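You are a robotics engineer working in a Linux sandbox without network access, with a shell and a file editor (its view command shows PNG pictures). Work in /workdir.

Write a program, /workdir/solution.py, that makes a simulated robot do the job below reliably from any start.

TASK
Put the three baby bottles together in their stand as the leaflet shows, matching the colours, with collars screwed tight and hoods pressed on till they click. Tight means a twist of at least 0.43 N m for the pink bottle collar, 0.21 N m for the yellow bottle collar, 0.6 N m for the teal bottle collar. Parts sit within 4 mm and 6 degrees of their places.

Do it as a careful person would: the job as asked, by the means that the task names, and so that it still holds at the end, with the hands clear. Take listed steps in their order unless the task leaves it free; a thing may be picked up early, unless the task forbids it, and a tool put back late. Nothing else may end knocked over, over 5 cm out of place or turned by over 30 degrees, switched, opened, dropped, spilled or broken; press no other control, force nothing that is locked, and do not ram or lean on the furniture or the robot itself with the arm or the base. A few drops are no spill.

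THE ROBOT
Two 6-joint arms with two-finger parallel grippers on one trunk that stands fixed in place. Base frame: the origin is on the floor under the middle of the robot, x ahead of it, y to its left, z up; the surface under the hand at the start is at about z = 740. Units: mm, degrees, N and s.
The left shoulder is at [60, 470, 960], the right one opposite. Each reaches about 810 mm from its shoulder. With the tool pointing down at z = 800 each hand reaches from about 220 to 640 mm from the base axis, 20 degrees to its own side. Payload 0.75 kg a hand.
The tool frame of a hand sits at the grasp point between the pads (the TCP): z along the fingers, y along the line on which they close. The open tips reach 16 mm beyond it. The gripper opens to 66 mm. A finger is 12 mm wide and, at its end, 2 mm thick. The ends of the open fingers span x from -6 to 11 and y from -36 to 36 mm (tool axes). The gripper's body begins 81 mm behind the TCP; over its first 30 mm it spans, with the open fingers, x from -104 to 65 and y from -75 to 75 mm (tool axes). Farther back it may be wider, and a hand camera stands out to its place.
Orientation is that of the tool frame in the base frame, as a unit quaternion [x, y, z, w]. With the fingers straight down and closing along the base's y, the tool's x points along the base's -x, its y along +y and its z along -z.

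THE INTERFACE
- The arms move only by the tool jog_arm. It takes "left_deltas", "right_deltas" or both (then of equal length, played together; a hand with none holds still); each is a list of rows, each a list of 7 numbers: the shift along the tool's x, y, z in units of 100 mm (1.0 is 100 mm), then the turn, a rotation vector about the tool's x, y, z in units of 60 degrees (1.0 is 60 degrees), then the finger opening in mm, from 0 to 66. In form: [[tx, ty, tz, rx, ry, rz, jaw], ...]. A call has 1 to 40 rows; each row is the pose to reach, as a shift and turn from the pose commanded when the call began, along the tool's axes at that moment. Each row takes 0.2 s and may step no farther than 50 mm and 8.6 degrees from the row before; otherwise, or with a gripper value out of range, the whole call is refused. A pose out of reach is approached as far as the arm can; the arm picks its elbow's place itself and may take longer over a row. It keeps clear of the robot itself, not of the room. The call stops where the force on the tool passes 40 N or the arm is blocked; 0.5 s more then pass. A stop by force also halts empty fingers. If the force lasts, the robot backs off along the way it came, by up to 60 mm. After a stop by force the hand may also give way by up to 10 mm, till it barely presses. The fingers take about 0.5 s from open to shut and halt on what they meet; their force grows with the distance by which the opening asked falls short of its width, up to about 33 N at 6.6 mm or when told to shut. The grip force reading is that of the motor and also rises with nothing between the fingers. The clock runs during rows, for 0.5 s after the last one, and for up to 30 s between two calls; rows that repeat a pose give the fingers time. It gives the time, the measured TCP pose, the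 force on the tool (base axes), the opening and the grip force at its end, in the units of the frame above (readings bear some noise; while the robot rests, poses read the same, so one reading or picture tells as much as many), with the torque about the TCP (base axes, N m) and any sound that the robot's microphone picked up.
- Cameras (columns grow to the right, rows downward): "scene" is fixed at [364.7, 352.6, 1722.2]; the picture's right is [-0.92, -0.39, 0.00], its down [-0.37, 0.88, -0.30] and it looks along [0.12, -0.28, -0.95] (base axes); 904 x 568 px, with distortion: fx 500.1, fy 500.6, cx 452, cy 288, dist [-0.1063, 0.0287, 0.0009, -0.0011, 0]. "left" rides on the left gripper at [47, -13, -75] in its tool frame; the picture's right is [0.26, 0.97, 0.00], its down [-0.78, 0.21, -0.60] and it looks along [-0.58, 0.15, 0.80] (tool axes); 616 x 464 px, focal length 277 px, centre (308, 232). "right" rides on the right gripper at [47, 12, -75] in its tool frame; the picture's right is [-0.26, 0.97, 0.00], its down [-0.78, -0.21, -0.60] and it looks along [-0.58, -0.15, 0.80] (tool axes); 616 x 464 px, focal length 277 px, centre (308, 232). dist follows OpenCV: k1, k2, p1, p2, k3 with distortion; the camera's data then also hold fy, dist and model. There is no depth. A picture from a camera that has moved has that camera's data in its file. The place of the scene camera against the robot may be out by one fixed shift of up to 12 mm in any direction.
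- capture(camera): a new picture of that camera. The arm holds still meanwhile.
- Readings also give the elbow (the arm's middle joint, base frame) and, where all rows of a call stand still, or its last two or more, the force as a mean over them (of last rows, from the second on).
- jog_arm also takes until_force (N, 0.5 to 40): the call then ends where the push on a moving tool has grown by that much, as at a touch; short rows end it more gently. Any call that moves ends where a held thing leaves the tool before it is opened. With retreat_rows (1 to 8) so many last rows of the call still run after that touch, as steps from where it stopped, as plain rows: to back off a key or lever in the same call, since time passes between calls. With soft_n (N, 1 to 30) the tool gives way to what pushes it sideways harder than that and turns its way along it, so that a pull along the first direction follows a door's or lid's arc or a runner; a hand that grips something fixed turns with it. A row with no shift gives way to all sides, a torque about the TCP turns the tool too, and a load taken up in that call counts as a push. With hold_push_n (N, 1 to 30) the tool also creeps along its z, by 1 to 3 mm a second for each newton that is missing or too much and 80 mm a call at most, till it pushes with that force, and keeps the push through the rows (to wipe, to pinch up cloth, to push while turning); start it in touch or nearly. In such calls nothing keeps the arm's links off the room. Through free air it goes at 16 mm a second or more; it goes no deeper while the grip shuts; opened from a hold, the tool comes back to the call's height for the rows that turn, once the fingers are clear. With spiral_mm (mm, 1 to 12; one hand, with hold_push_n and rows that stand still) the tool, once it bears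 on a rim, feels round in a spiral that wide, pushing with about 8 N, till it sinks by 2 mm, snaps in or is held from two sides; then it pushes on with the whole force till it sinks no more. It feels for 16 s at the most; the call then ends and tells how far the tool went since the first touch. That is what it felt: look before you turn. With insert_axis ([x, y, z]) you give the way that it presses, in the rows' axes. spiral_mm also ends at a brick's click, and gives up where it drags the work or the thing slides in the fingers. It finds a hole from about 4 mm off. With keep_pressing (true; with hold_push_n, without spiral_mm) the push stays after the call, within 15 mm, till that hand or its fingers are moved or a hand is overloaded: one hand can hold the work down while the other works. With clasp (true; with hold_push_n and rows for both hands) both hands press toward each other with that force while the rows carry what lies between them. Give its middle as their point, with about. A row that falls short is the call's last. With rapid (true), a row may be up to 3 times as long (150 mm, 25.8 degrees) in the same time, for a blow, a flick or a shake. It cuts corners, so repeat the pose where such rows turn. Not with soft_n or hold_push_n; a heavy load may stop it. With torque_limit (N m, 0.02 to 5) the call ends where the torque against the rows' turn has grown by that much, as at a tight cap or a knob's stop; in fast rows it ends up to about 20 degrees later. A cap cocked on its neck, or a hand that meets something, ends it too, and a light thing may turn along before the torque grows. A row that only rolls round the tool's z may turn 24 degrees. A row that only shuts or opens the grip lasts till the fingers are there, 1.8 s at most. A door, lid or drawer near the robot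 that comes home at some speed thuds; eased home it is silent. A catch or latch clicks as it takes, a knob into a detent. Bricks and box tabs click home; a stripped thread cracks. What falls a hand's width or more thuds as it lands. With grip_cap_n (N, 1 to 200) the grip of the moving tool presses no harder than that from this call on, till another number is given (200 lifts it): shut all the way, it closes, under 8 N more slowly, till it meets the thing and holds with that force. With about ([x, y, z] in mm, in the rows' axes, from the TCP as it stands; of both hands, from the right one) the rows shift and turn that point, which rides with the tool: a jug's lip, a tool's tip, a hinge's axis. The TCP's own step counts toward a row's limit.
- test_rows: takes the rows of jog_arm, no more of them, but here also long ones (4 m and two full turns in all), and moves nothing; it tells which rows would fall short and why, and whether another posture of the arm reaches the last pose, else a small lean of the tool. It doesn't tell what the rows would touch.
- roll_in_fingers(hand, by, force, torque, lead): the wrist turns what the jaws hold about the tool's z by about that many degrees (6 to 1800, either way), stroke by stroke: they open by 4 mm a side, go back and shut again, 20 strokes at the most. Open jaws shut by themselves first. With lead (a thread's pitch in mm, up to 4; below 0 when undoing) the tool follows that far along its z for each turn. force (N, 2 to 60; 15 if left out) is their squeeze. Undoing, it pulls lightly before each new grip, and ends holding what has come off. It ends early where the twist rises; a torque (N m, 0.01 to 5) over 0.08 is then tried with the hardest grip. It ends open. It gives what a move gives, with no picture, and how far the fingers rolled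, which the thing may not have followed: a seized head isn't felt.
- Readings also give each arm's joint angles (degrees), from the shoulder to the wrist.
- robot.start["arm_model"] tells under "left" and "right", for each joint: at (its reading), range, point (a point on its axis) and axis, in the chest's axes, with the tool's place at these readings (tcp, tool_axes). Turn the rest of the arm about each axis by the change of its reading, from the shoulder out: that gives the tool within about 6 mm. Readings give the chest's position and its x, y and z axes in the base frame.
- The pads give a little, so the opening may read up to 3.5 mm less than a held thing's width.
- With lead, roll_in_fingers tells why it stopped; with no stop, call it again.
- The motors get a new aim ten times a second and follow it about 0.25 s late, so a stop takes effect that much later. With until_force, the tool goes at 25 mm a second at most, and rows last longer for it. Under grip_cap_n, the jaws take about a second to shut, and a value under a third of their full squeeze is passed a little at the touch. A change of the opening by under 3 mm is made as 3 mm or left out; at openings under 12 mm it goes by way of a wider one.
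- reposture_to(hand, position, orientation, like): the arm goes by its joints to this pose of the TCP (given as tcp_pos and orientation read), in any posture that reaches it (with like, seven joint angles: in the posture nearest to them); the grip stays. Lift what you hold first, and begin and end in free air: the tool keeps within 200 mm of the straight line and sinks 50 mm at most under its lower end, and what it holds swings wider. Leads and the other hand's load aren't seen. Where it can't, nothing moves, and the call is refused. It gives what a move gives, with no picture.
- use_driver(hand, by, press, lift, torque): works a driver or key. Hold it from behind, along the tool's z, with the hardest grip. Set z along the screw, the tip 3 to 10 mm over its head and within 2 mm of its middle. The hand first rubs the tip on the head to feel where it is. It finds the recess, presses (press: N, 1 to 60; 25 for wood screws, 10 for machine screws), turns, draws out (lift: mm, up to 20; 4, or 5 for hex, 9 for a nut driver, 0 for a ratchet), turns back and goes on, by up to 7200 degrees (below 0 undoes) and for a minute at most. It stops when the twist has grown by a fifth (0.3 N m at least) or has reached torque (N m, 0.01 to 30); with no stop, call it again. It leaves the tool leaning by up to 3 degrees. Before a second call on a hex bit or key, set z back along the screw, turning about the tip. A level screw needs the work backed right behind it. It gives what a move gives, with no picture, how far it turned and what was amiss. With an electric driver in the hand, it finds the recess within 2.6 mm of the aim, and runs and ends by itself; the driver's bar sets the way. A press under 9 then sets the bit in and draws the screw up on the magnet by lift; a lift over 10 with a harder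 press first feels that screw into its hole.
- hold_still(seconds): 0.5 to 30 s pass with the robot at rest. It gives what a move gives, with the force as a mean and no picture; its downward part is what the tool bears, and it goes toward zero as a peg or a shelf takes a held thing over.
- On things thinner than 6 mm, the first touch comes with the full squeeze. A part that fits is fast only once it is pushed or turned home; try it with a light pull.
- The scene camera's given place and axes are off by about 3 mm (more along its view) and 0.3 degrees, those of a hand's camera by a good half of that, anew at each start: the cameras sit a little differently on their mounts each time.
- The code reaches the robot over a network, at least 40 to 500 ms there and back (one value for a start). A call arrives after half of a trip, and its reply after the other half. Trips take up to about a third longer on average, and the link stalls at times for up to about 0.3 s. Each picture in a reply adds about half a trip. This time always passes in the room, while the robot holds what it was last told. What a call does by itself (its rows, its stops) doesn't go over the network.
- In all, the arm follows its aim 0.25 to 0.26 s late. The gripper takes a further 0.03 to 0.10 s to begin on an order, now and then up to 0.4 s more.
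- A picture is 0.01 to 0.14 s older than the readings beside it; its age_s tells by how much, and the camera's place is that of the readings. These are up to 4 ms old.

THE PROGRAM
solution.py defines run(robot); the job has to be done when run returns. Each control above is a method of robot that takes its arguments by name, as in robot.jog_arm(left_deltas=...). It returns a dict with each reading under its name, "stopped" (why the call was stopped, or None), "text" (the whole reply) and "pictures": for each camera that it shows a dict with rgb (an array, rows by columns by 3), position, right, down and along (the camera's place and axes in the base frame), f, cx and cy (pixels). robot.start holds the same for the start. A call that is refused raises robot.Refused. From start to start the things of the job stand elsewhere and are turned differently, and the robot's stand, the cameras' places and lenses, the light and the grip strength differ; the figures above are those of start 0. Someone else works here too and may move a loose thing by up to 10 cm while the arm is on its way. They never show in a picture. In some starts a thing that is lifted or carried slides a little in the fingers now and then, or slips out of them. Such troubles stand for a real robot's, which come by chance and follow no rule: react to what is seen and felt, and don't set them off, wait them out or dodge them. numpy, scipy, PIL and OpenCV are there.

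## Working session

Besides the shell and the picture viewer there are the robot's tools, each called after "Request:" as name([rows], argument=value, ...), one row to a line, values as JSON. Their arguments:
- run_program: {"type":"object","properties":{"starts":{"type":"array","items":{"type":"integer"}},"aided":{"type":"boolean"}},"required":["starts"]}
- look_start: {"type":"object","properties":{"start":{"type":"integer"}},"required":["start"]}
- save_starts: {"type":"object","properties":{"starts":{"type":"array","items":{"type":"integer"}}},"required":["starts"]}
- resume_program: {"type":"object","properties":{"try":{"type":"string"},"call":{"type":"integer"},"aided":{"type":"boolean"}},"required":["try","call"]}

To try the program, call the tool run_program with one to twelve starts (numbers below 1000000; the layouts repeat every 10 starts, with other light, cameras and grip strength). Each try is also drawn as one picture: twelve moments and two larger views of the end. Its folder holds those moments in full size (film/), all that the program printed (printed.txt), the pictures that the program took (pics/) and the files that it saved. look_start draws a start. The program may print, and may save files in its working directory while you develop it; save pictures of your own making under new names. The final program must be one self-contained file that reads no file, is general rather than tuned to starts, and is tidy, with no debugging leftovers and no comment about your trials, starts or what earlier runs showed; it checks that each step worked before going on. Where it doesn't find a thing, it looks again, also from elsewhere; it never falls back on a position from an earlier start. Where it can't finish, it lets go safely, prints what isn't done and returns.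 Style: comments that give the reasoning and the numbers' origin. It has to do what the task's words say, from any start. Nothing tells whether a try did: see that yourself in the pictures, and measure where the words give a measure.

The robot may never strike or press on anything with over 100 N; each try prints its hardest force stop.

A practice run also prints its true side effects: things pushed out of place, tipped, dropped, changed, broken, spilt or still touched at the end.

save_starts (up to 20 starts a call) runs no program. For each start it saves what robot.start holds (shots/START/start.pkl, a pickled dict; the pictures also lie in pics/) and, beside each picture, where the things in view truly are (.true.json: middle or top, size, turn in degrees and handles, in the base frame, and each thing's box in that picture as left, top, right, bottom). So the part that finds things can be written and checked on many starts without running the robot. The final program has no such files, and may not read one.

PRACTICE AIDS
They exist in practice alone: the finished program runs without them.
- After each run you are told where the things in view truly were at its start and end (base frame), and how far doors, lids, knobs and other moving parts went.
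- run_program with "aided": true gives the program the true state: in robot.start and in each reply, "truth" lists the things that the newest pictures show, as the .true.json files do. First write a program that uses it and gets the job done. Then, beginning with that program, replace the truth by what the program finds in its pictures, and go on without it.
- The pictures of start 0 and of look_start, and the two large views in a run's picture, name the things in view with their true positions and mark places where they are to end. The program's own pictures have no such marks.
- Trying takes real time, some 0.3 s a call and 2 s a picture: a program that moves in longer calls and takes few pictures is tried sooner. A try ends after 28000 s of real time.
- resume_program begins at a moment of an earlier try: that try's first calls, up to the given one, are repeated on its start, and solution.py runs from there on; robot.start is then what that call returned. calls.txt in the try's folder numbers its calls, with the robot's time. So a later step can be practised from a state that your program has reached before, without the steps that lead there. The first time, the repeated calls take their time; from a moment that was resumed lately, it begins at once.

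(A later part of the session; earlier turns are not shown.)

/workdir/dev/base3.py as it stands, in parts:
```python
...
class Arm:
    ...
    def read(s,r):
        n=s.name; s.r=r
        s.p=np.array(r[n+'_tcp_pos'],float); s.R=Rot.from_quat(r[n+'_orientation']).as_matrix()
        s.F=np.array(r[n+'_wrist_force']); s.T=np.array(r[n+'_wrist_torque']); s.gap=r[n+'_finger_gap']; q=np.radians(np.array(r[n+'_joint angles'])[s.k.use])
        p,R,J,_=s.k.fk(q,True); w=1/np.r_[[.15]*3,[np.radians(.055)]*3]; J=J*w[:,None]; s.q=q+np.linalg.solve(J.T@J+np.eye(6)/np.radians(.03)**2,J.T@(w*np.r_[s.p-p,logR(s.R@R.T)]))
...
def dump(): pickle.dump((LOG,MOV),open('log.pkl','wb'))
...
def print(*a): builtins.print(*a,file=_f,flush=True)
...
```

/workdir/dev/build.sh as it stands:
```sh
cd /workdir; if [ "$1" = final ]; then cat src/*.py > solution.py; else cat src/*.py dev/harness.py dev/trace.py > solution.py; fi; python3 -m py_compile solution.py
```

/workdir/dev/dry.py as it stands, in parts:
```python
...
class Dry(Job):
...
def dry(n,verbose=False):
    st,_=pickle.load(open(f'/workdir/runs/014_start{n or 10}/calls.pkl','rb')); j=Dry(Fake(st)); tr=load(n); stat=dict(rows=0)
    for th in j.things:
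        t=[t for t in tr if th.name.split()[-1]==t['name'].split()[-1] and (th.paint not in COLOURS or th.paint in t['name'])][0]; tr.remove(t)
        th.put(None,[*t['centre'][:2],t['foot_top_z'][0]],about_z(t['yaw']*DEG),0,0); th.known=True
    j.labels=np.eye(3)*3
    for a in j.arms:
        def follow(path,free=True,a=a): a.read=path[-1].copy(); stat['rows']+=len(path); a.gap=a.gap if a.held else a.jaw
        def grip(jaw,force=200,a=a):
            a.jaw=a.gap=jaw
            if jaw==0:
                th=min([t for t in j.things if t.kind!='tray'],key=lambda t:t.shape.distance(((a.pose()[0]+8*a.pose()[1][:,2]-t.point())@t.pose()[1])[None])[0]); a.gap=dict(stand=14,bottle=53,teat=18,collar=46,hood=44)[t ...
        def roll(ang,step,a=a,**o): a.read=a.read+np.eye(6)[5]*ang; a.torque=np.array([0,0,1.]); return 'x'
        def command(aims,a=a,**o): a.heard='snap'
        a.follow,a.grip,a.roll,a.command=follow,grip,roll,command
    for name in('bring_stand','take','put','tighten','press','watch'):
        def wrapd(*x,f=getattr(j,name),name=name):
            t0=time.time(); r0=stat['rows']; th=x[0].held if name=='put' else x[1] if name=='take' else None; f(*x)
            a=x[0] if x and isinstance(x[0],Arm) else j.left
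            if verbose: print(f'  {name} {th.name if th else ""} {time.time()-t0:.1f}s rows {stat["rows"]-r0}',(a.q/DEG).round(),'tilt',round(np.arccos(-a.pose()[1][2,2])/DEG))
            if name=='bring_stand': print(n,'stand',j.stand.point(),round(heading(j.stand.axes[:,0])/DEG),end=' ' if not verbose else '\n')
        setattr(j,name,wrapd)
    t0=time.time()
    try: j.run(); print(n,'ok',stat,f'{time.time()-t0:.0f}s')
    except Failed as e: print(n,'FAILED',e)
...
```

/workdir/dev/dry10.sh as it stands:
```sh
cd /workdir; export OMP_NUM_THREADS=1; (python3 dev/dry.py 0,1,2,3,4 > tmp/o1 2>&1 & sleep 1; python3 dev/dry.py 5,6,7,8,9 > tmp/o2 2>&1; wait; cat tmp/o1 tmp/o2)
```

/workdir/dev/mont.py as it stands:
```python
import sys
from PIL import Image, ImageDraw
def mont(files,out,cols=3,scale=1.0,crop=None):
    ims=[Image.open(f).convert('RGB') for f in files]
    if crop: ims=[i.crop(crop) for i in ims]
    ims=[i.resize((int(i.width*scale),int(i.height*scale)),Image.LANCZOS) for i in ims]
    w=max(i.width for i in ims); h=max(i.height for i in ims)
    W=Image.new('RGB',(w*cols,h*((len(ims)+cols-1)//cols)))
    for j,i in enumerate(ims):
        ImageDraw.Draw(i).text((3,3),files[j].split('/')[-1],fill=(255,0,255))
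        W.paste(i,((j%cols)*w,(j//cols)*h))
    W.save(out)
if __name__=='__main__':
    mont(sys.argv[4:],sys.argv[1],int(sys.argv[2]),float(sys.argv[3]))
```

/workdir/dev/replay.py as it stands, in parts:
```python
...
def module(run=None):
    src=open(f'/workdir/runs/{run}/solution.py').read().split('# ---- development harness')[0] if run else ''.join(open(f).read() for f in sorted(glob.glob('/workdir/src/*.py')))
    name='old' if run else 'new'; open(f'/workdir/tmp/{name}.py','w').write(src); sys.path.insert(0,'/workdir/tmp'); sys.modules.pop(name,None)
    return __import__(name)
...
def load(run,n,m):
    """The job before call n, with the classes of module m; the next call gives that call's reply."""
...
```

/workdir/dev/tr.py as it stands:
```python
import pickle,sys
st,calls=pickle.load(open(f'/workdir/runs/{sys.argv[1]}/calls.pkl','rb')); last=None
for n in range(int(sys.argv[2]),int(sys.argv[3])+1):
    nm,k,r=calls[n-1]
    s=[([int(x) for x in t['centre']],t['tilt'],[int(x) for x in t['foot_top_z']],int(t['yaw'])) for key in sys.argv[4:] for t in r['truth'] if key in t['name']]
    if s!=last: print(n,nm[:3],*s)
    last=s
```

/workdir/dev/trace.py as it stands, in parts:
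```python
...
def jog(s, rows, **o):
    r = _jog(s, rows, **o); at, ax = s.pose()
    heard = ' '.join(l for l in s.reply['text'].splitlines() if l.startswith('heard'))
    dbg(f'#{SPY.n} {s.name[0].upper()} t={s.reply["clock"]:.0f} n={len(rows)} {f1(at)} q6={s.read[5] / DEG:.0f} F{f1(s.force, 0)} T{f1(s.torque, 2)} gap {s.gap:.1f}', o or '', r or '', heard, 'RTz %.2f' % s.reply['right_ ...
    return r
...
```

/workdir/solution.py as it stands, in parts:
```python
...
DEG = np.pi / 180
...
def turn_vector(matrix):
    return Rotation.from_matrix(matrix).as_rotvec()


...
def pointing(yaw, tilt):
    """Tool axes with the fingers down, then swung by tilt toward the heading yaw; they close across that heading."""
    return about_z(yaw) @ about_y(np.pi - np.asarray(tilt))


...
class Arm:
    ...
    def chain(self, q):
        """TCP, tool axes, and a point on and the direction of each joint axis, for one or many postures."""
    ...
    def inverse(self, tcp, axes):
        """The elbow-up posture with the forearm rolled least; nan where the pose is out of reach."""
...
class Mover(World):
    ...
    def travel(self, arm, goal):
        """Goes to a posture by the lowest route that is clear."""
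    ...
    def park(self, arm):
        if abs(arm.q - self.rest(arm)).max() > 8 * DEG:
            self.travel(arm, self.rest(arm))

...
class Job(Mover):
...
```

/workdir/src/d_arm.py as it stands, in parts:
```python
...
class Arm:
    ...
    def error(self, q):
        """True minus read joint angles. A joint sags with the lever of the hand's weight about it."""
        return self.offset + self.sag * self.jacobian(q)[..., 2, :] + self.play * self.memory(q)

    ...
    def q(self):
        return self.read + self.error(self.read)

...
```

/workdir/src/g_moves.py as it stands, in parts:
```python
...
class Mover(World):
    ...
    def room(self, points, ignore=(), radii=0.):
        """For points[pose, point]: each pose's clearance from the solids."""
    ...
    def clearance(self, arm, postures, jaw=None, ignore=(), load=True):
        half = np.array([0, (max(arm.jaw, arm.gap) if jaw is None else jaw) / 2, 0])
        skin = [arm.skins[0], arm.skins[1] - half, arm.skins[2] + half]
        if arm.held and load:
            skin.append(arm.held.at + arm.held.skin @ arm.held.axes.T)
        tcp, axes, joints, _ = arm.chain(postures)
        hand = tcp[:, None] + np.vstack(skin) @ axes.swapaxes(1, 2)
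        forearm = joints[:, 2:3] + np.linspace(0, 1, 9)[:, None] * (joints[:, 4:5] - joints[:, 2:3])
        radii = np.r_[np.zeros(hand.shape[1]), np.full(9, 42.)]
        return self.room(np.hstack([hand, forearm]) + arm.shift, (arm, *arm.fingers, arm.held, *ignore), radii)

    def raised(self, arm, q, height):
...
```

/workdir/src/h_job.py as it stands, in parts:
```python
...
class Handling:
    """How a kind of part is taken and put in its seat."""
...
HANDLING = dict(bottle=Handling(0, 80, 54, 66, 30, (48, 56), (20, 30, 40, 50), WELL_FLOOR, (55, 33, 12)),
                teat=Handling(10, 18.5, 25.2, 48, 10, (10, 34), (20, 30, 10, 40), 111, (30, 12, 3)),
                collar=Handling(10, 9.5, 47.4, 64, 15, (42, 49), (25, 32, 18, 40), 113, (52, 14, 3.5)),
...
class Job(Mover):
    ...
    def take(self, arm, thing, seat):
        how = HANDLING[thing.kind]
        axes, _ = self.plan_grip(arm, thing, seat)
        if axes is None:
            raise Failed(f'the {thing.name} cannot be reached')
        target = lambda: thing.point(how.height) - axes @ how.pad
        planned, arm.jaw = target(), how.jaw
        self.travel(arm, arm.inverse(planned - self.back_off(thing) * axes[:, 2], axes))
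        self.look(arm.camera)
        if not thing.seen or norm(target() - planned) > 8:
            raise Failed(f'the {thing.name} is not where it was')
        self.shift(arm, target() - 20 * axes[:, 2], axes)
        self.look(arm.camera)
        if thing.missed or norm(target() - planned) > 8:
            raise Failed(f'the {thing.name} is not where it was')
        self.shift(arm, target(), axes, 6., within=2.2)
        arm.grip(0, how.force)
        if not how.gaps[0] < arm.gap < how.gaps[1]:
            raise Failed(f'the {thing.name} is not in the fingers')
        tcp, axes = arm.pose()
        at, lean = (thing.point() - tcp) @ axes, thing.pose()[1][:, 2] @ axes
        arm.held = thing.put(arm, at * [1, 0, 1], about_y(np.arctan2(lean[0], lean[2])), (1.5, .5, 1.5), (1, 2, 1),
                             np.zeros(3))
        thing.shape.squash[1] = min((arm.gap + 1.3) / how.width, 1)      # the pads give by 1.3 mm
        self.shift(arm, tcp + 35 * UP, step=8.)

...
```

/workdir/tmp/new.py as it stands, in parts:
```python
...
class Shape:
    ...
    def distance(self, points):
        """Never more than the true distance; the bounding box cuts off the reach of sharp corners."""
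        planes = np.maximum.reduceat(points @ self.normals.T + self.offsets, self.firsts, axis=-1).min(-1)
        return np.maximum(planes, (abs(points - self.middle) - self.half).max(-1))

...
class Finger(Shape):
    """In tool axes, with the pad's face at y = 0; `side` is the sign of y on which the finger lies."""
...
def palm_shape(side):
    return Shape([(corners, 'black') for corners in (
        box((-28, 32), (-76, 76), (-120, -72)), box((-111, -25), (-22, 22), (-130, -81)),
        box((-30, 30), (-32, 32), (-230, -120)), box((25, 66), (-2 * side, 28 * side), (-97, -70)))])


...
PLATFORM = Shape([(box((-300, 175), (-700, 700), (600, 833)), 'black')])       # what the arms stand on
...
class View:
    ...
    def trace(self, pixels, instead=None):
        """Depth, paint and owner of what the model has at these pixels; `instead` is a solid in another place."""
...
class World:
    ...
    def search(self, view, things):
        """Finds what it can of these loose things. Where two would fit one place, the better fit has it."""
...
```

Request:
run_program(starts=[0,1], aided=true)

```text
start 0: the program ran to its end; ended at 474 s after 291 calls; force stops 0; side effects: none; picture: runs/019_start0/film.png
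truly, at the start (base frame, mm): wooden bottle stand middle [478.0, 73.0, 758.0], turned -101.0 degrees; pink baby bottle middle [553.0, 382.0, 804.0], turned -97.0 degrees; bottle teat middle [458.0, 309.0, 766.0], turned -97.0 degrees; yellow baby bottle middle [637.0, 372.0, 804.0], turned -72.0 degrees; bottle teat middle [543.0, 299.0, 766.0], turned -97.0 degrees; teal baby bottle middle [468.0, 392.0, 804.0], turned -47.0 degrees; bottle teat middle [627.0, 289.0, 766.0], turned -97.0 degrees; pink bottle collar middle [605.0, -228.0, 755.0], turned -110.0 degrees; pink bottle hood middle [418.0, -244.0, 766.0], turned -110.0 degrees; yellow bottle collar middle [445.0, -169.0, 755.0], turned -110.0 degrees; yellow bottle hood middle [497.0, -274.0, 766.0], turned -110.0 degrees; teal bottle collar middle [525.0, -199.0, 755.0], turned -110.0 degrees; teal bottle hood middle [577.0, -303.0, 766.0], turned -110.0 degrees; drying tray middle [548.0, 342.0, 747.0], turned -97.0 degrees; drying tray middle [511.0, -236.0, 747.0], turned -110.0 degrees
truly, at the end (base frame, mm): wooden bottle stand middle [346.0, 90.0, 758.0], turned -11.0 degrees; pink baby bottle middle [259.0, 108.0, 805.0], turned -146.0 degrees; bottle teat middle [432.0, 74.0, 878.0], turned -152.0 degrees; yellow baby bottle middle [345.0, 90.0, 805.0], turned -99.0 degrees; bottle teat middle [346.0, 90.0, 878.0], turned -128.0 degrees; teal baby bottle middle [432.0, 74.0, 805.0], turned -83.0 degrees; bottle teat middle [260.0, 108.0, 878.0], turned -143.0 degrees; pink bottle collar middle [259.0, 108.0, 869.0], turned -63.0 degrees; pink bottle hood middle [418.0, -244.0, 766.0], turned -110.0 degrees; yellow bottle collar middle [345.0, 90.0, 869.0], turned -115.0 degrees; yellow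 bottle hood middle [497.0, -274.0, 766.0], turned -110.0 degrees; teal bottle collar middle [432.0, 74.0, 869.0], turned -114.0 degrees; teal bottle hood middle [577.0, -303.0, 766.0], turned -110.0 degrees; drying tray middle [511.0, -236.0, 747.0], turned -110.0 degrees; drying tray middle [548.0, 342.0, 747.0], turned -97.0 degrees
Not done: the right arm was stopped: out of reach

start 1: the program ran to its end; ended at 304 s after 184 calls; force stops 0; side effects: feeder teat2 is still touched; picture: runs/019_start1/film.png
truly, at the start (base frame, mm): wooden bottle stand middle [504.0, 103.0, 758.0], turned -75.0 degrees; pink baby bottle middle [676.0, 413.0, 804.0], turned -104.0 degrees; bottle teat middle [574.0, 351.0, 766.0], turned -104.0 degrees; yellow baby bottle middle [759.0, 393.0, 804.0], turned -79.0 degrees; bottle teat middle [657.0, 331.0, 766.0], turned -104.0 degrees; teal baby bottle middle [594.0, 433.0, 804.0], turned -54.0 degrees; bottle teat middle [739.0, 311.0, 766.0], turned -104.0 degrees; pink bottle collar middle [518.0, -113.0, 755.0], turned -101.0 degrees; pink bottle hood middle [337.0, -160.0, 766.0], turned -101.0 degrees; yellow bottle collar middle [351.0, -82.0, 755.0], turned -101.0 degrees; yellow bottle hood middle [420.0, -176.0, 766.0], turned -101.0 degrees; teal bottle collar middle [435.0, -97.0, 755.0], turned -101.0 degrees; teal bottle hood middle [504.0, -192.0, 766.0], turned -101.0 degrees; drying tray middle [667.0, 374.0, 747.0], turned -104.0 degrees; drying tray middle [427.0, -137.0, 747.0], turned -101.0 degrees
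truly, at the end (base frame, mm): wooden bottle stand middle [352.0, 89.0, 758.0], turned -12.0 degrees; pink baby bottle middle [265.0, 106.0, 805.0], turned -163.0 degrees; bottle teat middle [440.0, 71.0, 878.0], turned -138.0 degrees; yellow baby bottle middle [351.0, 90.0, 805.0], turned -170.0 degrees; bottle teat middle [351.0, 89.0, 878.0], turned -153.0 degrees; teal baby bottle middle [439.0, 70.0, 805.0], turned -96.0 degrees; bottle teat middle [264.0, 104.0, 909.0], turned 158.0 degrees; pink bottle collar middle [518.0, -113.0, 755.0], turned -101.0 degrees; pink bottle hood middle [337.0, -160.0, 766.0], turned -101.0 degrees; yellow bottle collar middle [351.0, -82.0, 755.0], turned -101.0 degrees; yellow bottle hood middle [420.0, -176.0, 766.0], turned -101.0 degrees; teal bottle collar middle [435.0, -97.0, 755.0], turned -101.0 degrees; teal bottle hood middle [504.0, -192.0, 766.0], turned -101.0 degrees; drying tray middle [427.0, -137.0, 747.0], turned -101.0 degrees
Not done: the teat is not in the fingers
```

```bash
cd /workdir; tail -8 runs/019_start0/log.txt | cut -c1-250; echo; tail -14 runs/019_start1/log.txt | cut -c1-280; export OMP_NUM_THREADS=1; cat > dev/q1.py <<'E'
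import pickle,numpy as np
st,calls=pickle.load(open('runs/019_start0/calls.pkl','rb'))
for nm,k,r in calls[-4:]:
    print(nm, r['right_joint angles'], len(k.get('right_deltas',[])), {a:b for a,b in k.items() if 'deltas' not in a})
t=calls[-1][2]['text']; print(t[t.index('right hand out'):])
E
python3 dev/q1.py
```

```text
== tighten pink pink hood #285
#286 L t=464 n=31 (259.0,109.8,926.2) q6=-130 F(-3,8,-1) T(-0.06,0.04,-0.02) gap 61.9    
#287 R t=468 n=17 (512.9,-285.7,932.3) q6=11 F(-6,-4,2) T(-0.17,0.15,-0.11) gap 64.0    
#288 R leap t=469 (490.8,-162.3,913.1) dq (-0.2,-1.7,1.6,-1.0,-0.2,1.3) 
#289 R t=472 n=13 (260.4,29.4,849.7) q6=23 F(-3,-5,4) T(-0.20,-0.07,-0.10) gap 64.0    
#290 look right 0.4s fi:.95 fi:.91 pb:.82(1.5,-0.9,-0.9) yb:.91 pc:.87(1.5,-0.3,-0.0) st:.75(0.8,-0.1,-0.3) te:.67 tc:.78 tr:1.00!24/1 tb:.00!2/1
#291 R t=474 n=13 (258.1,45.6,842.0) q6=23 F(-4,-6,4) T(0.18,0.04,0.10) gap 64.0  out of reach  
!! FAILED tighten the right arm was stopped: out of reach

#174 look right 0.5s fi:1.00 fi:1.00 st:.89(-2.0,-2.2,-0.3) pb:.87 yb:.86(-1.4,-2.4,-0.8) tb:.90 te:.98(-1.5,-3.2,-0.9) te:1.00 tr:.98(238.2,508.2,-0.7) te:.96 tr:.99
== take left teat teat #174
#175 L t=289 n=19 (687.3,322.2,828.6) q6=-0 F(-9,1,2) T(0.07,0.15,-0.02) gap 47.6    
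#176 look left 0.2s fi:1.00 fi:1.00 te:.82(-0.6,-2.5,0.4) tr:1.00
#177 L t=291 n=6 (725.0,313.4,788.4) q6=2 F(-12,2,3) T(-0.02,-0.18,-0.05) gap 47.6    
#178 look left 0.2s fi:1.00 fi:.98 te:.81(-0.6,-2.5,0.4) tr:1.00
#179 L t=293 n=5 (736.2,310.4,772.1) q6=3 F(-13,4,2) T(-0.02,-0.22,-0.02) gap 47.6    
#180 L t=296 n=3 (737.3,309.6,772.8) q6=2 F(1,0,2) T(-0.04,0.12,0.00) gap 27.8 {'grip_cap_n': 10}   
#181 L t=297 n=6 (736.8,308.5,808.6) q6=2 F(14,-3,-4) T(-0.03,-0.20,0.02) gap 27.0    
== put left pink bottle teat #181
#182 L t=303 n=25 (264.2,105.8,913.0) q6=97 F(1,-0,4) T(0.08,0.14,-0.17) gap 27.0    
#183 look left 0.7s te:.46!319/4(-0.4,0.5,-2.3) te:.95 yc:.96 yb:.58!129/1 tc:.98 yh:.99 th:.92 tr:.90 ph:1.00 pc:.80 st:1.00(-2.0,-2.1,-0.2) pb:.00!0/1(-1.5,-2.0,-0.5)
#184 look right 0.6s fi:1.00 fi:1.00!24/0 st:.93(-2.0,-2.1,-0.2) pb:.86(-1.5,-2.0,-0.5) yb:.77 te:.58!119/1(-0.5,0.5,-2.3) tb:.91 te:.95 tr:1.00(238.4,508.2,-0.7) te:.97 tr:1.00
!! FAILED put the teat is not in the fingers
reposture_to [35.6, 17.6, 0.0, 115.8, -37.2, -10.8, 17.5] 0 {'hand': 'right', 'position': [478.83198968294147, -138.87766727742206, 915.6954939121104], 'like': [35.801654601924355, 17.52411286084961, 0.0, 115.14382542411424, -36.151358520217656, -11.47481778115732, 16.188559542530104], 'orientation': [-0.43198496412179954, 0.7657250086756754, 0.11899372898902036, 0.46140513036009057]}
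jog_arm [56.4, 40.1, 0.0, 112.5, -52.8, -59.6, 23.1] 13 {}Traceback (most recent call last):
  File "/workdir/dev/q1.py", line 4, in <module>
    print(nm, r['right_joint angles'], len(k.get('right_deltas',[])), {a:b for a,b in k.items() if 'deltas' not in a})
              ~^^^^^^^^^^^^^^^^^^^^^^
KeyError: 'right_joint angles'
```

```bash
cd /workdir; export OMP_NUM_THREADS=1; cat > dev/q1.py <<'E'
import pickle,numpy as np
np.set_printoptions(suppress=True,precision=3,linewidth=200)
st,calls=pickle.load(open('runs/019_start0/calls.pkl','rb'))
nm,k,r=calls[-1]
print(r['right_joint angles']); print(np.array(k['right_deltas'])[:,:6]*[100,100,100,60,60,60])
t=r['text']; print(t[t.index('right hand out'):])
E
python3 dev/q1.py; python3 dev/tr.py 019_start1 178 184 teat; python3 dev/mont.py tmp/m.jpg 3 1 runs/019_start1/ov/178.jpg runs/019_start1/ov/183.jpg runs/019_start1/ov/184.jpg
```

```text
[57.9, 43.1, 0.0, 108.9, -51.5, -59.3, 22.8]
[[  2.654  -1.206   6.715   0.081  -0.014  -0.068]
 [  5.292  -2.459  13.462   0.158  -0.035  -0.156]
 [  7.937  -3.713  20.214   0.235  -0.054  -0.245]
 [ 10.587  -4.953  26.977   0.311  -0.072  -0.256]
 [ 13.243  -6.197  33.742   0.388  -0.09   -0.026]
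 [ 15.906  -7.447  40.51    0.467  -0.105  -0.118]
 [ 18.575  -8.702  47.279   0.546  -0.119  -0.21 ]
 [ 21.25   -9.963  54.051   0.627  -0.131  -0.304]
 [ 23.931 -11.23   60.825   0.71   -0.142  -0.398]
 [ 26.617 -12.503  67.602   0.793  -0.152  -0.494]
 [ 29.308 -13.783  74.382   0.878  -0.161  -0.59 ]
 [ 32.005 -15.069  81.165   0.965  -0.168  -0.688]
 [ 32.005 -15.069  81.165   0.965  -0.168  -0.688]]
right hand out of reach, approached as far as the arm can: row 3 (row 3: the arm would meet the robot's body; short by 4.0 mm and 0.0 degrees)
right joints allow a turn about the tool's z of: [140.0, 0.0]
chest position: [0.1, -0.0, 959.9]
chest axes: [[1.0, 0.0, 0.0], [0.0, 1.0, 0.0], [0.0, 0.0, 1.0]]
178 cap ([440, 71, 878], 0, [857, 900], -138) ([351, 89, 878], 0, [857, 900], -153) ([739, 311, 766], 0, [745, 788], -104)
180 jog ([440, 71, 878], 0, [857, 900], -138) ([351, 89, 878], 0, [857, 900], -153) ([740, 312, 767], 0, [746, 789], -103)
181 jog ([440, 71, 878], 0, [857, 900], -138) ([351, 89, 878], 0, [857, 900], -153) ([742, 310, 805], 1, [783, 826], -110)
182 jog ([440, 71, 878], 0, [857, 900], -138) ([351, 89, 878], 0, [857, 900], -153) ([264, 104, 909], 1, [887, 931], 158)
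```

View /workdir/tmp/m.jpg

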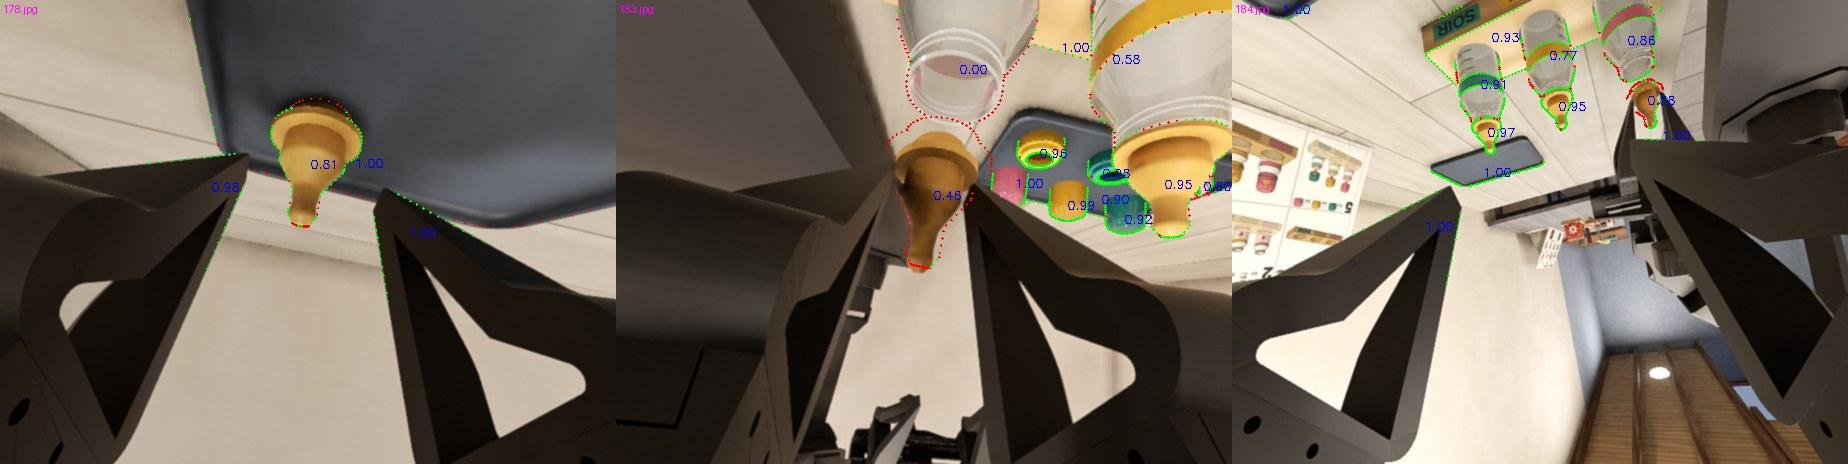

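```bash
cd /workdir; cat > dev/x1.py <<'E'
def run(robot):
    j=Job(robot); out=[]
    for a in j.arms: j.park(a)
    arm=j.right
    def probe(tcp,axes,d):
        start,sa=arm.chain(arm.aim)[:2]
        P=[tcp+d*k for k in range(0,38)]
        rows=[[*((p-start)@sa/100),*(turn_vector(sa.T@axes)/(60*DEG)),66] for p in P]
        r=robot.test_rows(right_deltas=np.array(rows).tolist()); return r['text']
    j.travel(arm,arm.inverse(np.array([350,20,860.]),pointing(80*DEG,80*DEG)))
    for hd in (70,80,90,100):
        for y,z in ((105,803),(30,840),(30,803),(30,880)):
            t=probe(np.array([330,y,z*1.]),pointing(hd*DEG,80*DEG),np.array([-3.,0,0]))
            out.append((hd,80,y,z,t))
    j.park(arm); j.travel(arm,arm.inverse(np.array([350,-100,900.]),pointing(0,0)))
    for hd,tl in ((0,0),(90,0),(0,25),(60,25),(100,25)):
        for y,z in ((100,870),(0,770),(-150,770),(-300,770)):
            t=probe(np.array([340,y,z*1.]),pointing(hd*DEG,tl*DEG),np.array([-4.,0,0]))
            out.append((hd,tl,y,z,t))
    import pickle; pickle.dump(out,open('probe.pkl','wb'))
E
cat src/*.py dev/x1.py > solution.py
```

```text
(no output)
```

Request:
run_program(starts=[0], aided=true)

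```text
start 0: the program ran to its end; ended at 34 s after 45 calls; force stops 0; side effects: none; picture: runs/020_start0/film.png
truly, at the start (base frame, mm): wooden bottle stand middle [478.0, 73.0, 758.0], turned -101.0 degrees; pink baby bottle middle [553.0, 382.0, 804.0], turned -97.0 degrees; bottle teat middle [458.0, 309.0, 766.0], turned -97.0 degrees; yellow baby bottle middle [637.0, 372.0, 804.0], turned -72.0 degrees; bottle teat middle [543.0, 299.0, 766.0], turned -97.0 degrees; teal baby bottle middle [468.0, 392.0, 804.0], turned -47.0 degrees; bottle teat middle [627.0, 289.0, 766.0], turned -97.0 degrees; pink bottle collar middle [605.0, -228.0, 755.0], turned -110.0 degrees; pink bottle hood middle [418.0, -244.0, 766.0], turned -110.0 degrees; yellow bottle collar middle [445.0, -169.0, 755.0], turned -110.0 degrees; yellow bottle hood middle [497.0, -274.0, 766.0], turned -110.0 degrees; teal bottle collar middle [525.0, -199.0, 755.0], turned -110.0 degrees; teal bottle hood middle [577.0, -303.0, 766.0], turned -110.0 degrees; drying tray middle [548.0, 342.0, 747.0], turned -97.0 degrees; drying tray middle [511.0, -236.0, 747.0], turned -110.0 degrees
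truly, at the end (base frame, mm): wooden bottle stand middle [478.0, 73.0, 758.0], turned -101.0 degrees; pink baby bottle middle [553.0, 382.0, 804.0], turned -97.0 degrees; bottle teat middle [458.0, 309.0, 766.0], turned -97.0 degrees; yellow baby bottle middle [637.0, 372.0, 804.0], turned -72.0 degrees; bottle teat middle [543.0, 299.0, 766.0], turned -97.0 degrees; teal baby bottle middle [468.0, 392.0, 804.0], turned -47.0 degrees; bottle teat middle [627.0, 289.0, 766.0], turned -97.0 degrees; pink bottle collar middle [605.0, -228.0, 755.0], turned -110.0 degrees; pink bottle hood middle [418.0, -244.0, 766.0], turned -110.0 degrees; yellow bottle collar middle [445.0, -169.0, 755.0], turned -110.0 degrees; yellow bottle hood middle [497.0, -274.0, 766.0], turned -110.0 degrees; teal bottle collar middle [525.0, -199.0, 755.0], turned -110.0 degrees; teal bottle hood middle [577.0, -303.0, 766.0], turned -110.0 degrees; drying tray middle [511.0, -236.0, 747.0], turned -110.0 degrees; drying tray middle [548.0, 342.0, 747.0], turned -97.0 degrees
```

```bash
cd /workdir; python3 - <<'E'
import pickle
o=pickle.load(open('runs/020_start0/probe.pkl','rb'))
print(o[4][4][:1200]); 
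E
```

```text
right hand would fall short: row 24, 25, 26, 27, 28, 29, 30, 31, 32, 33, 34, 35, 36, 37, 38 (row 24: the arm would meet the robot's body; short by 3.0 mm and 0.0 degrees; no clear posture reaches the last pose from here; it does with the tool turned by [1.0, 5.0, 30.0] degrees about the base axes)
```

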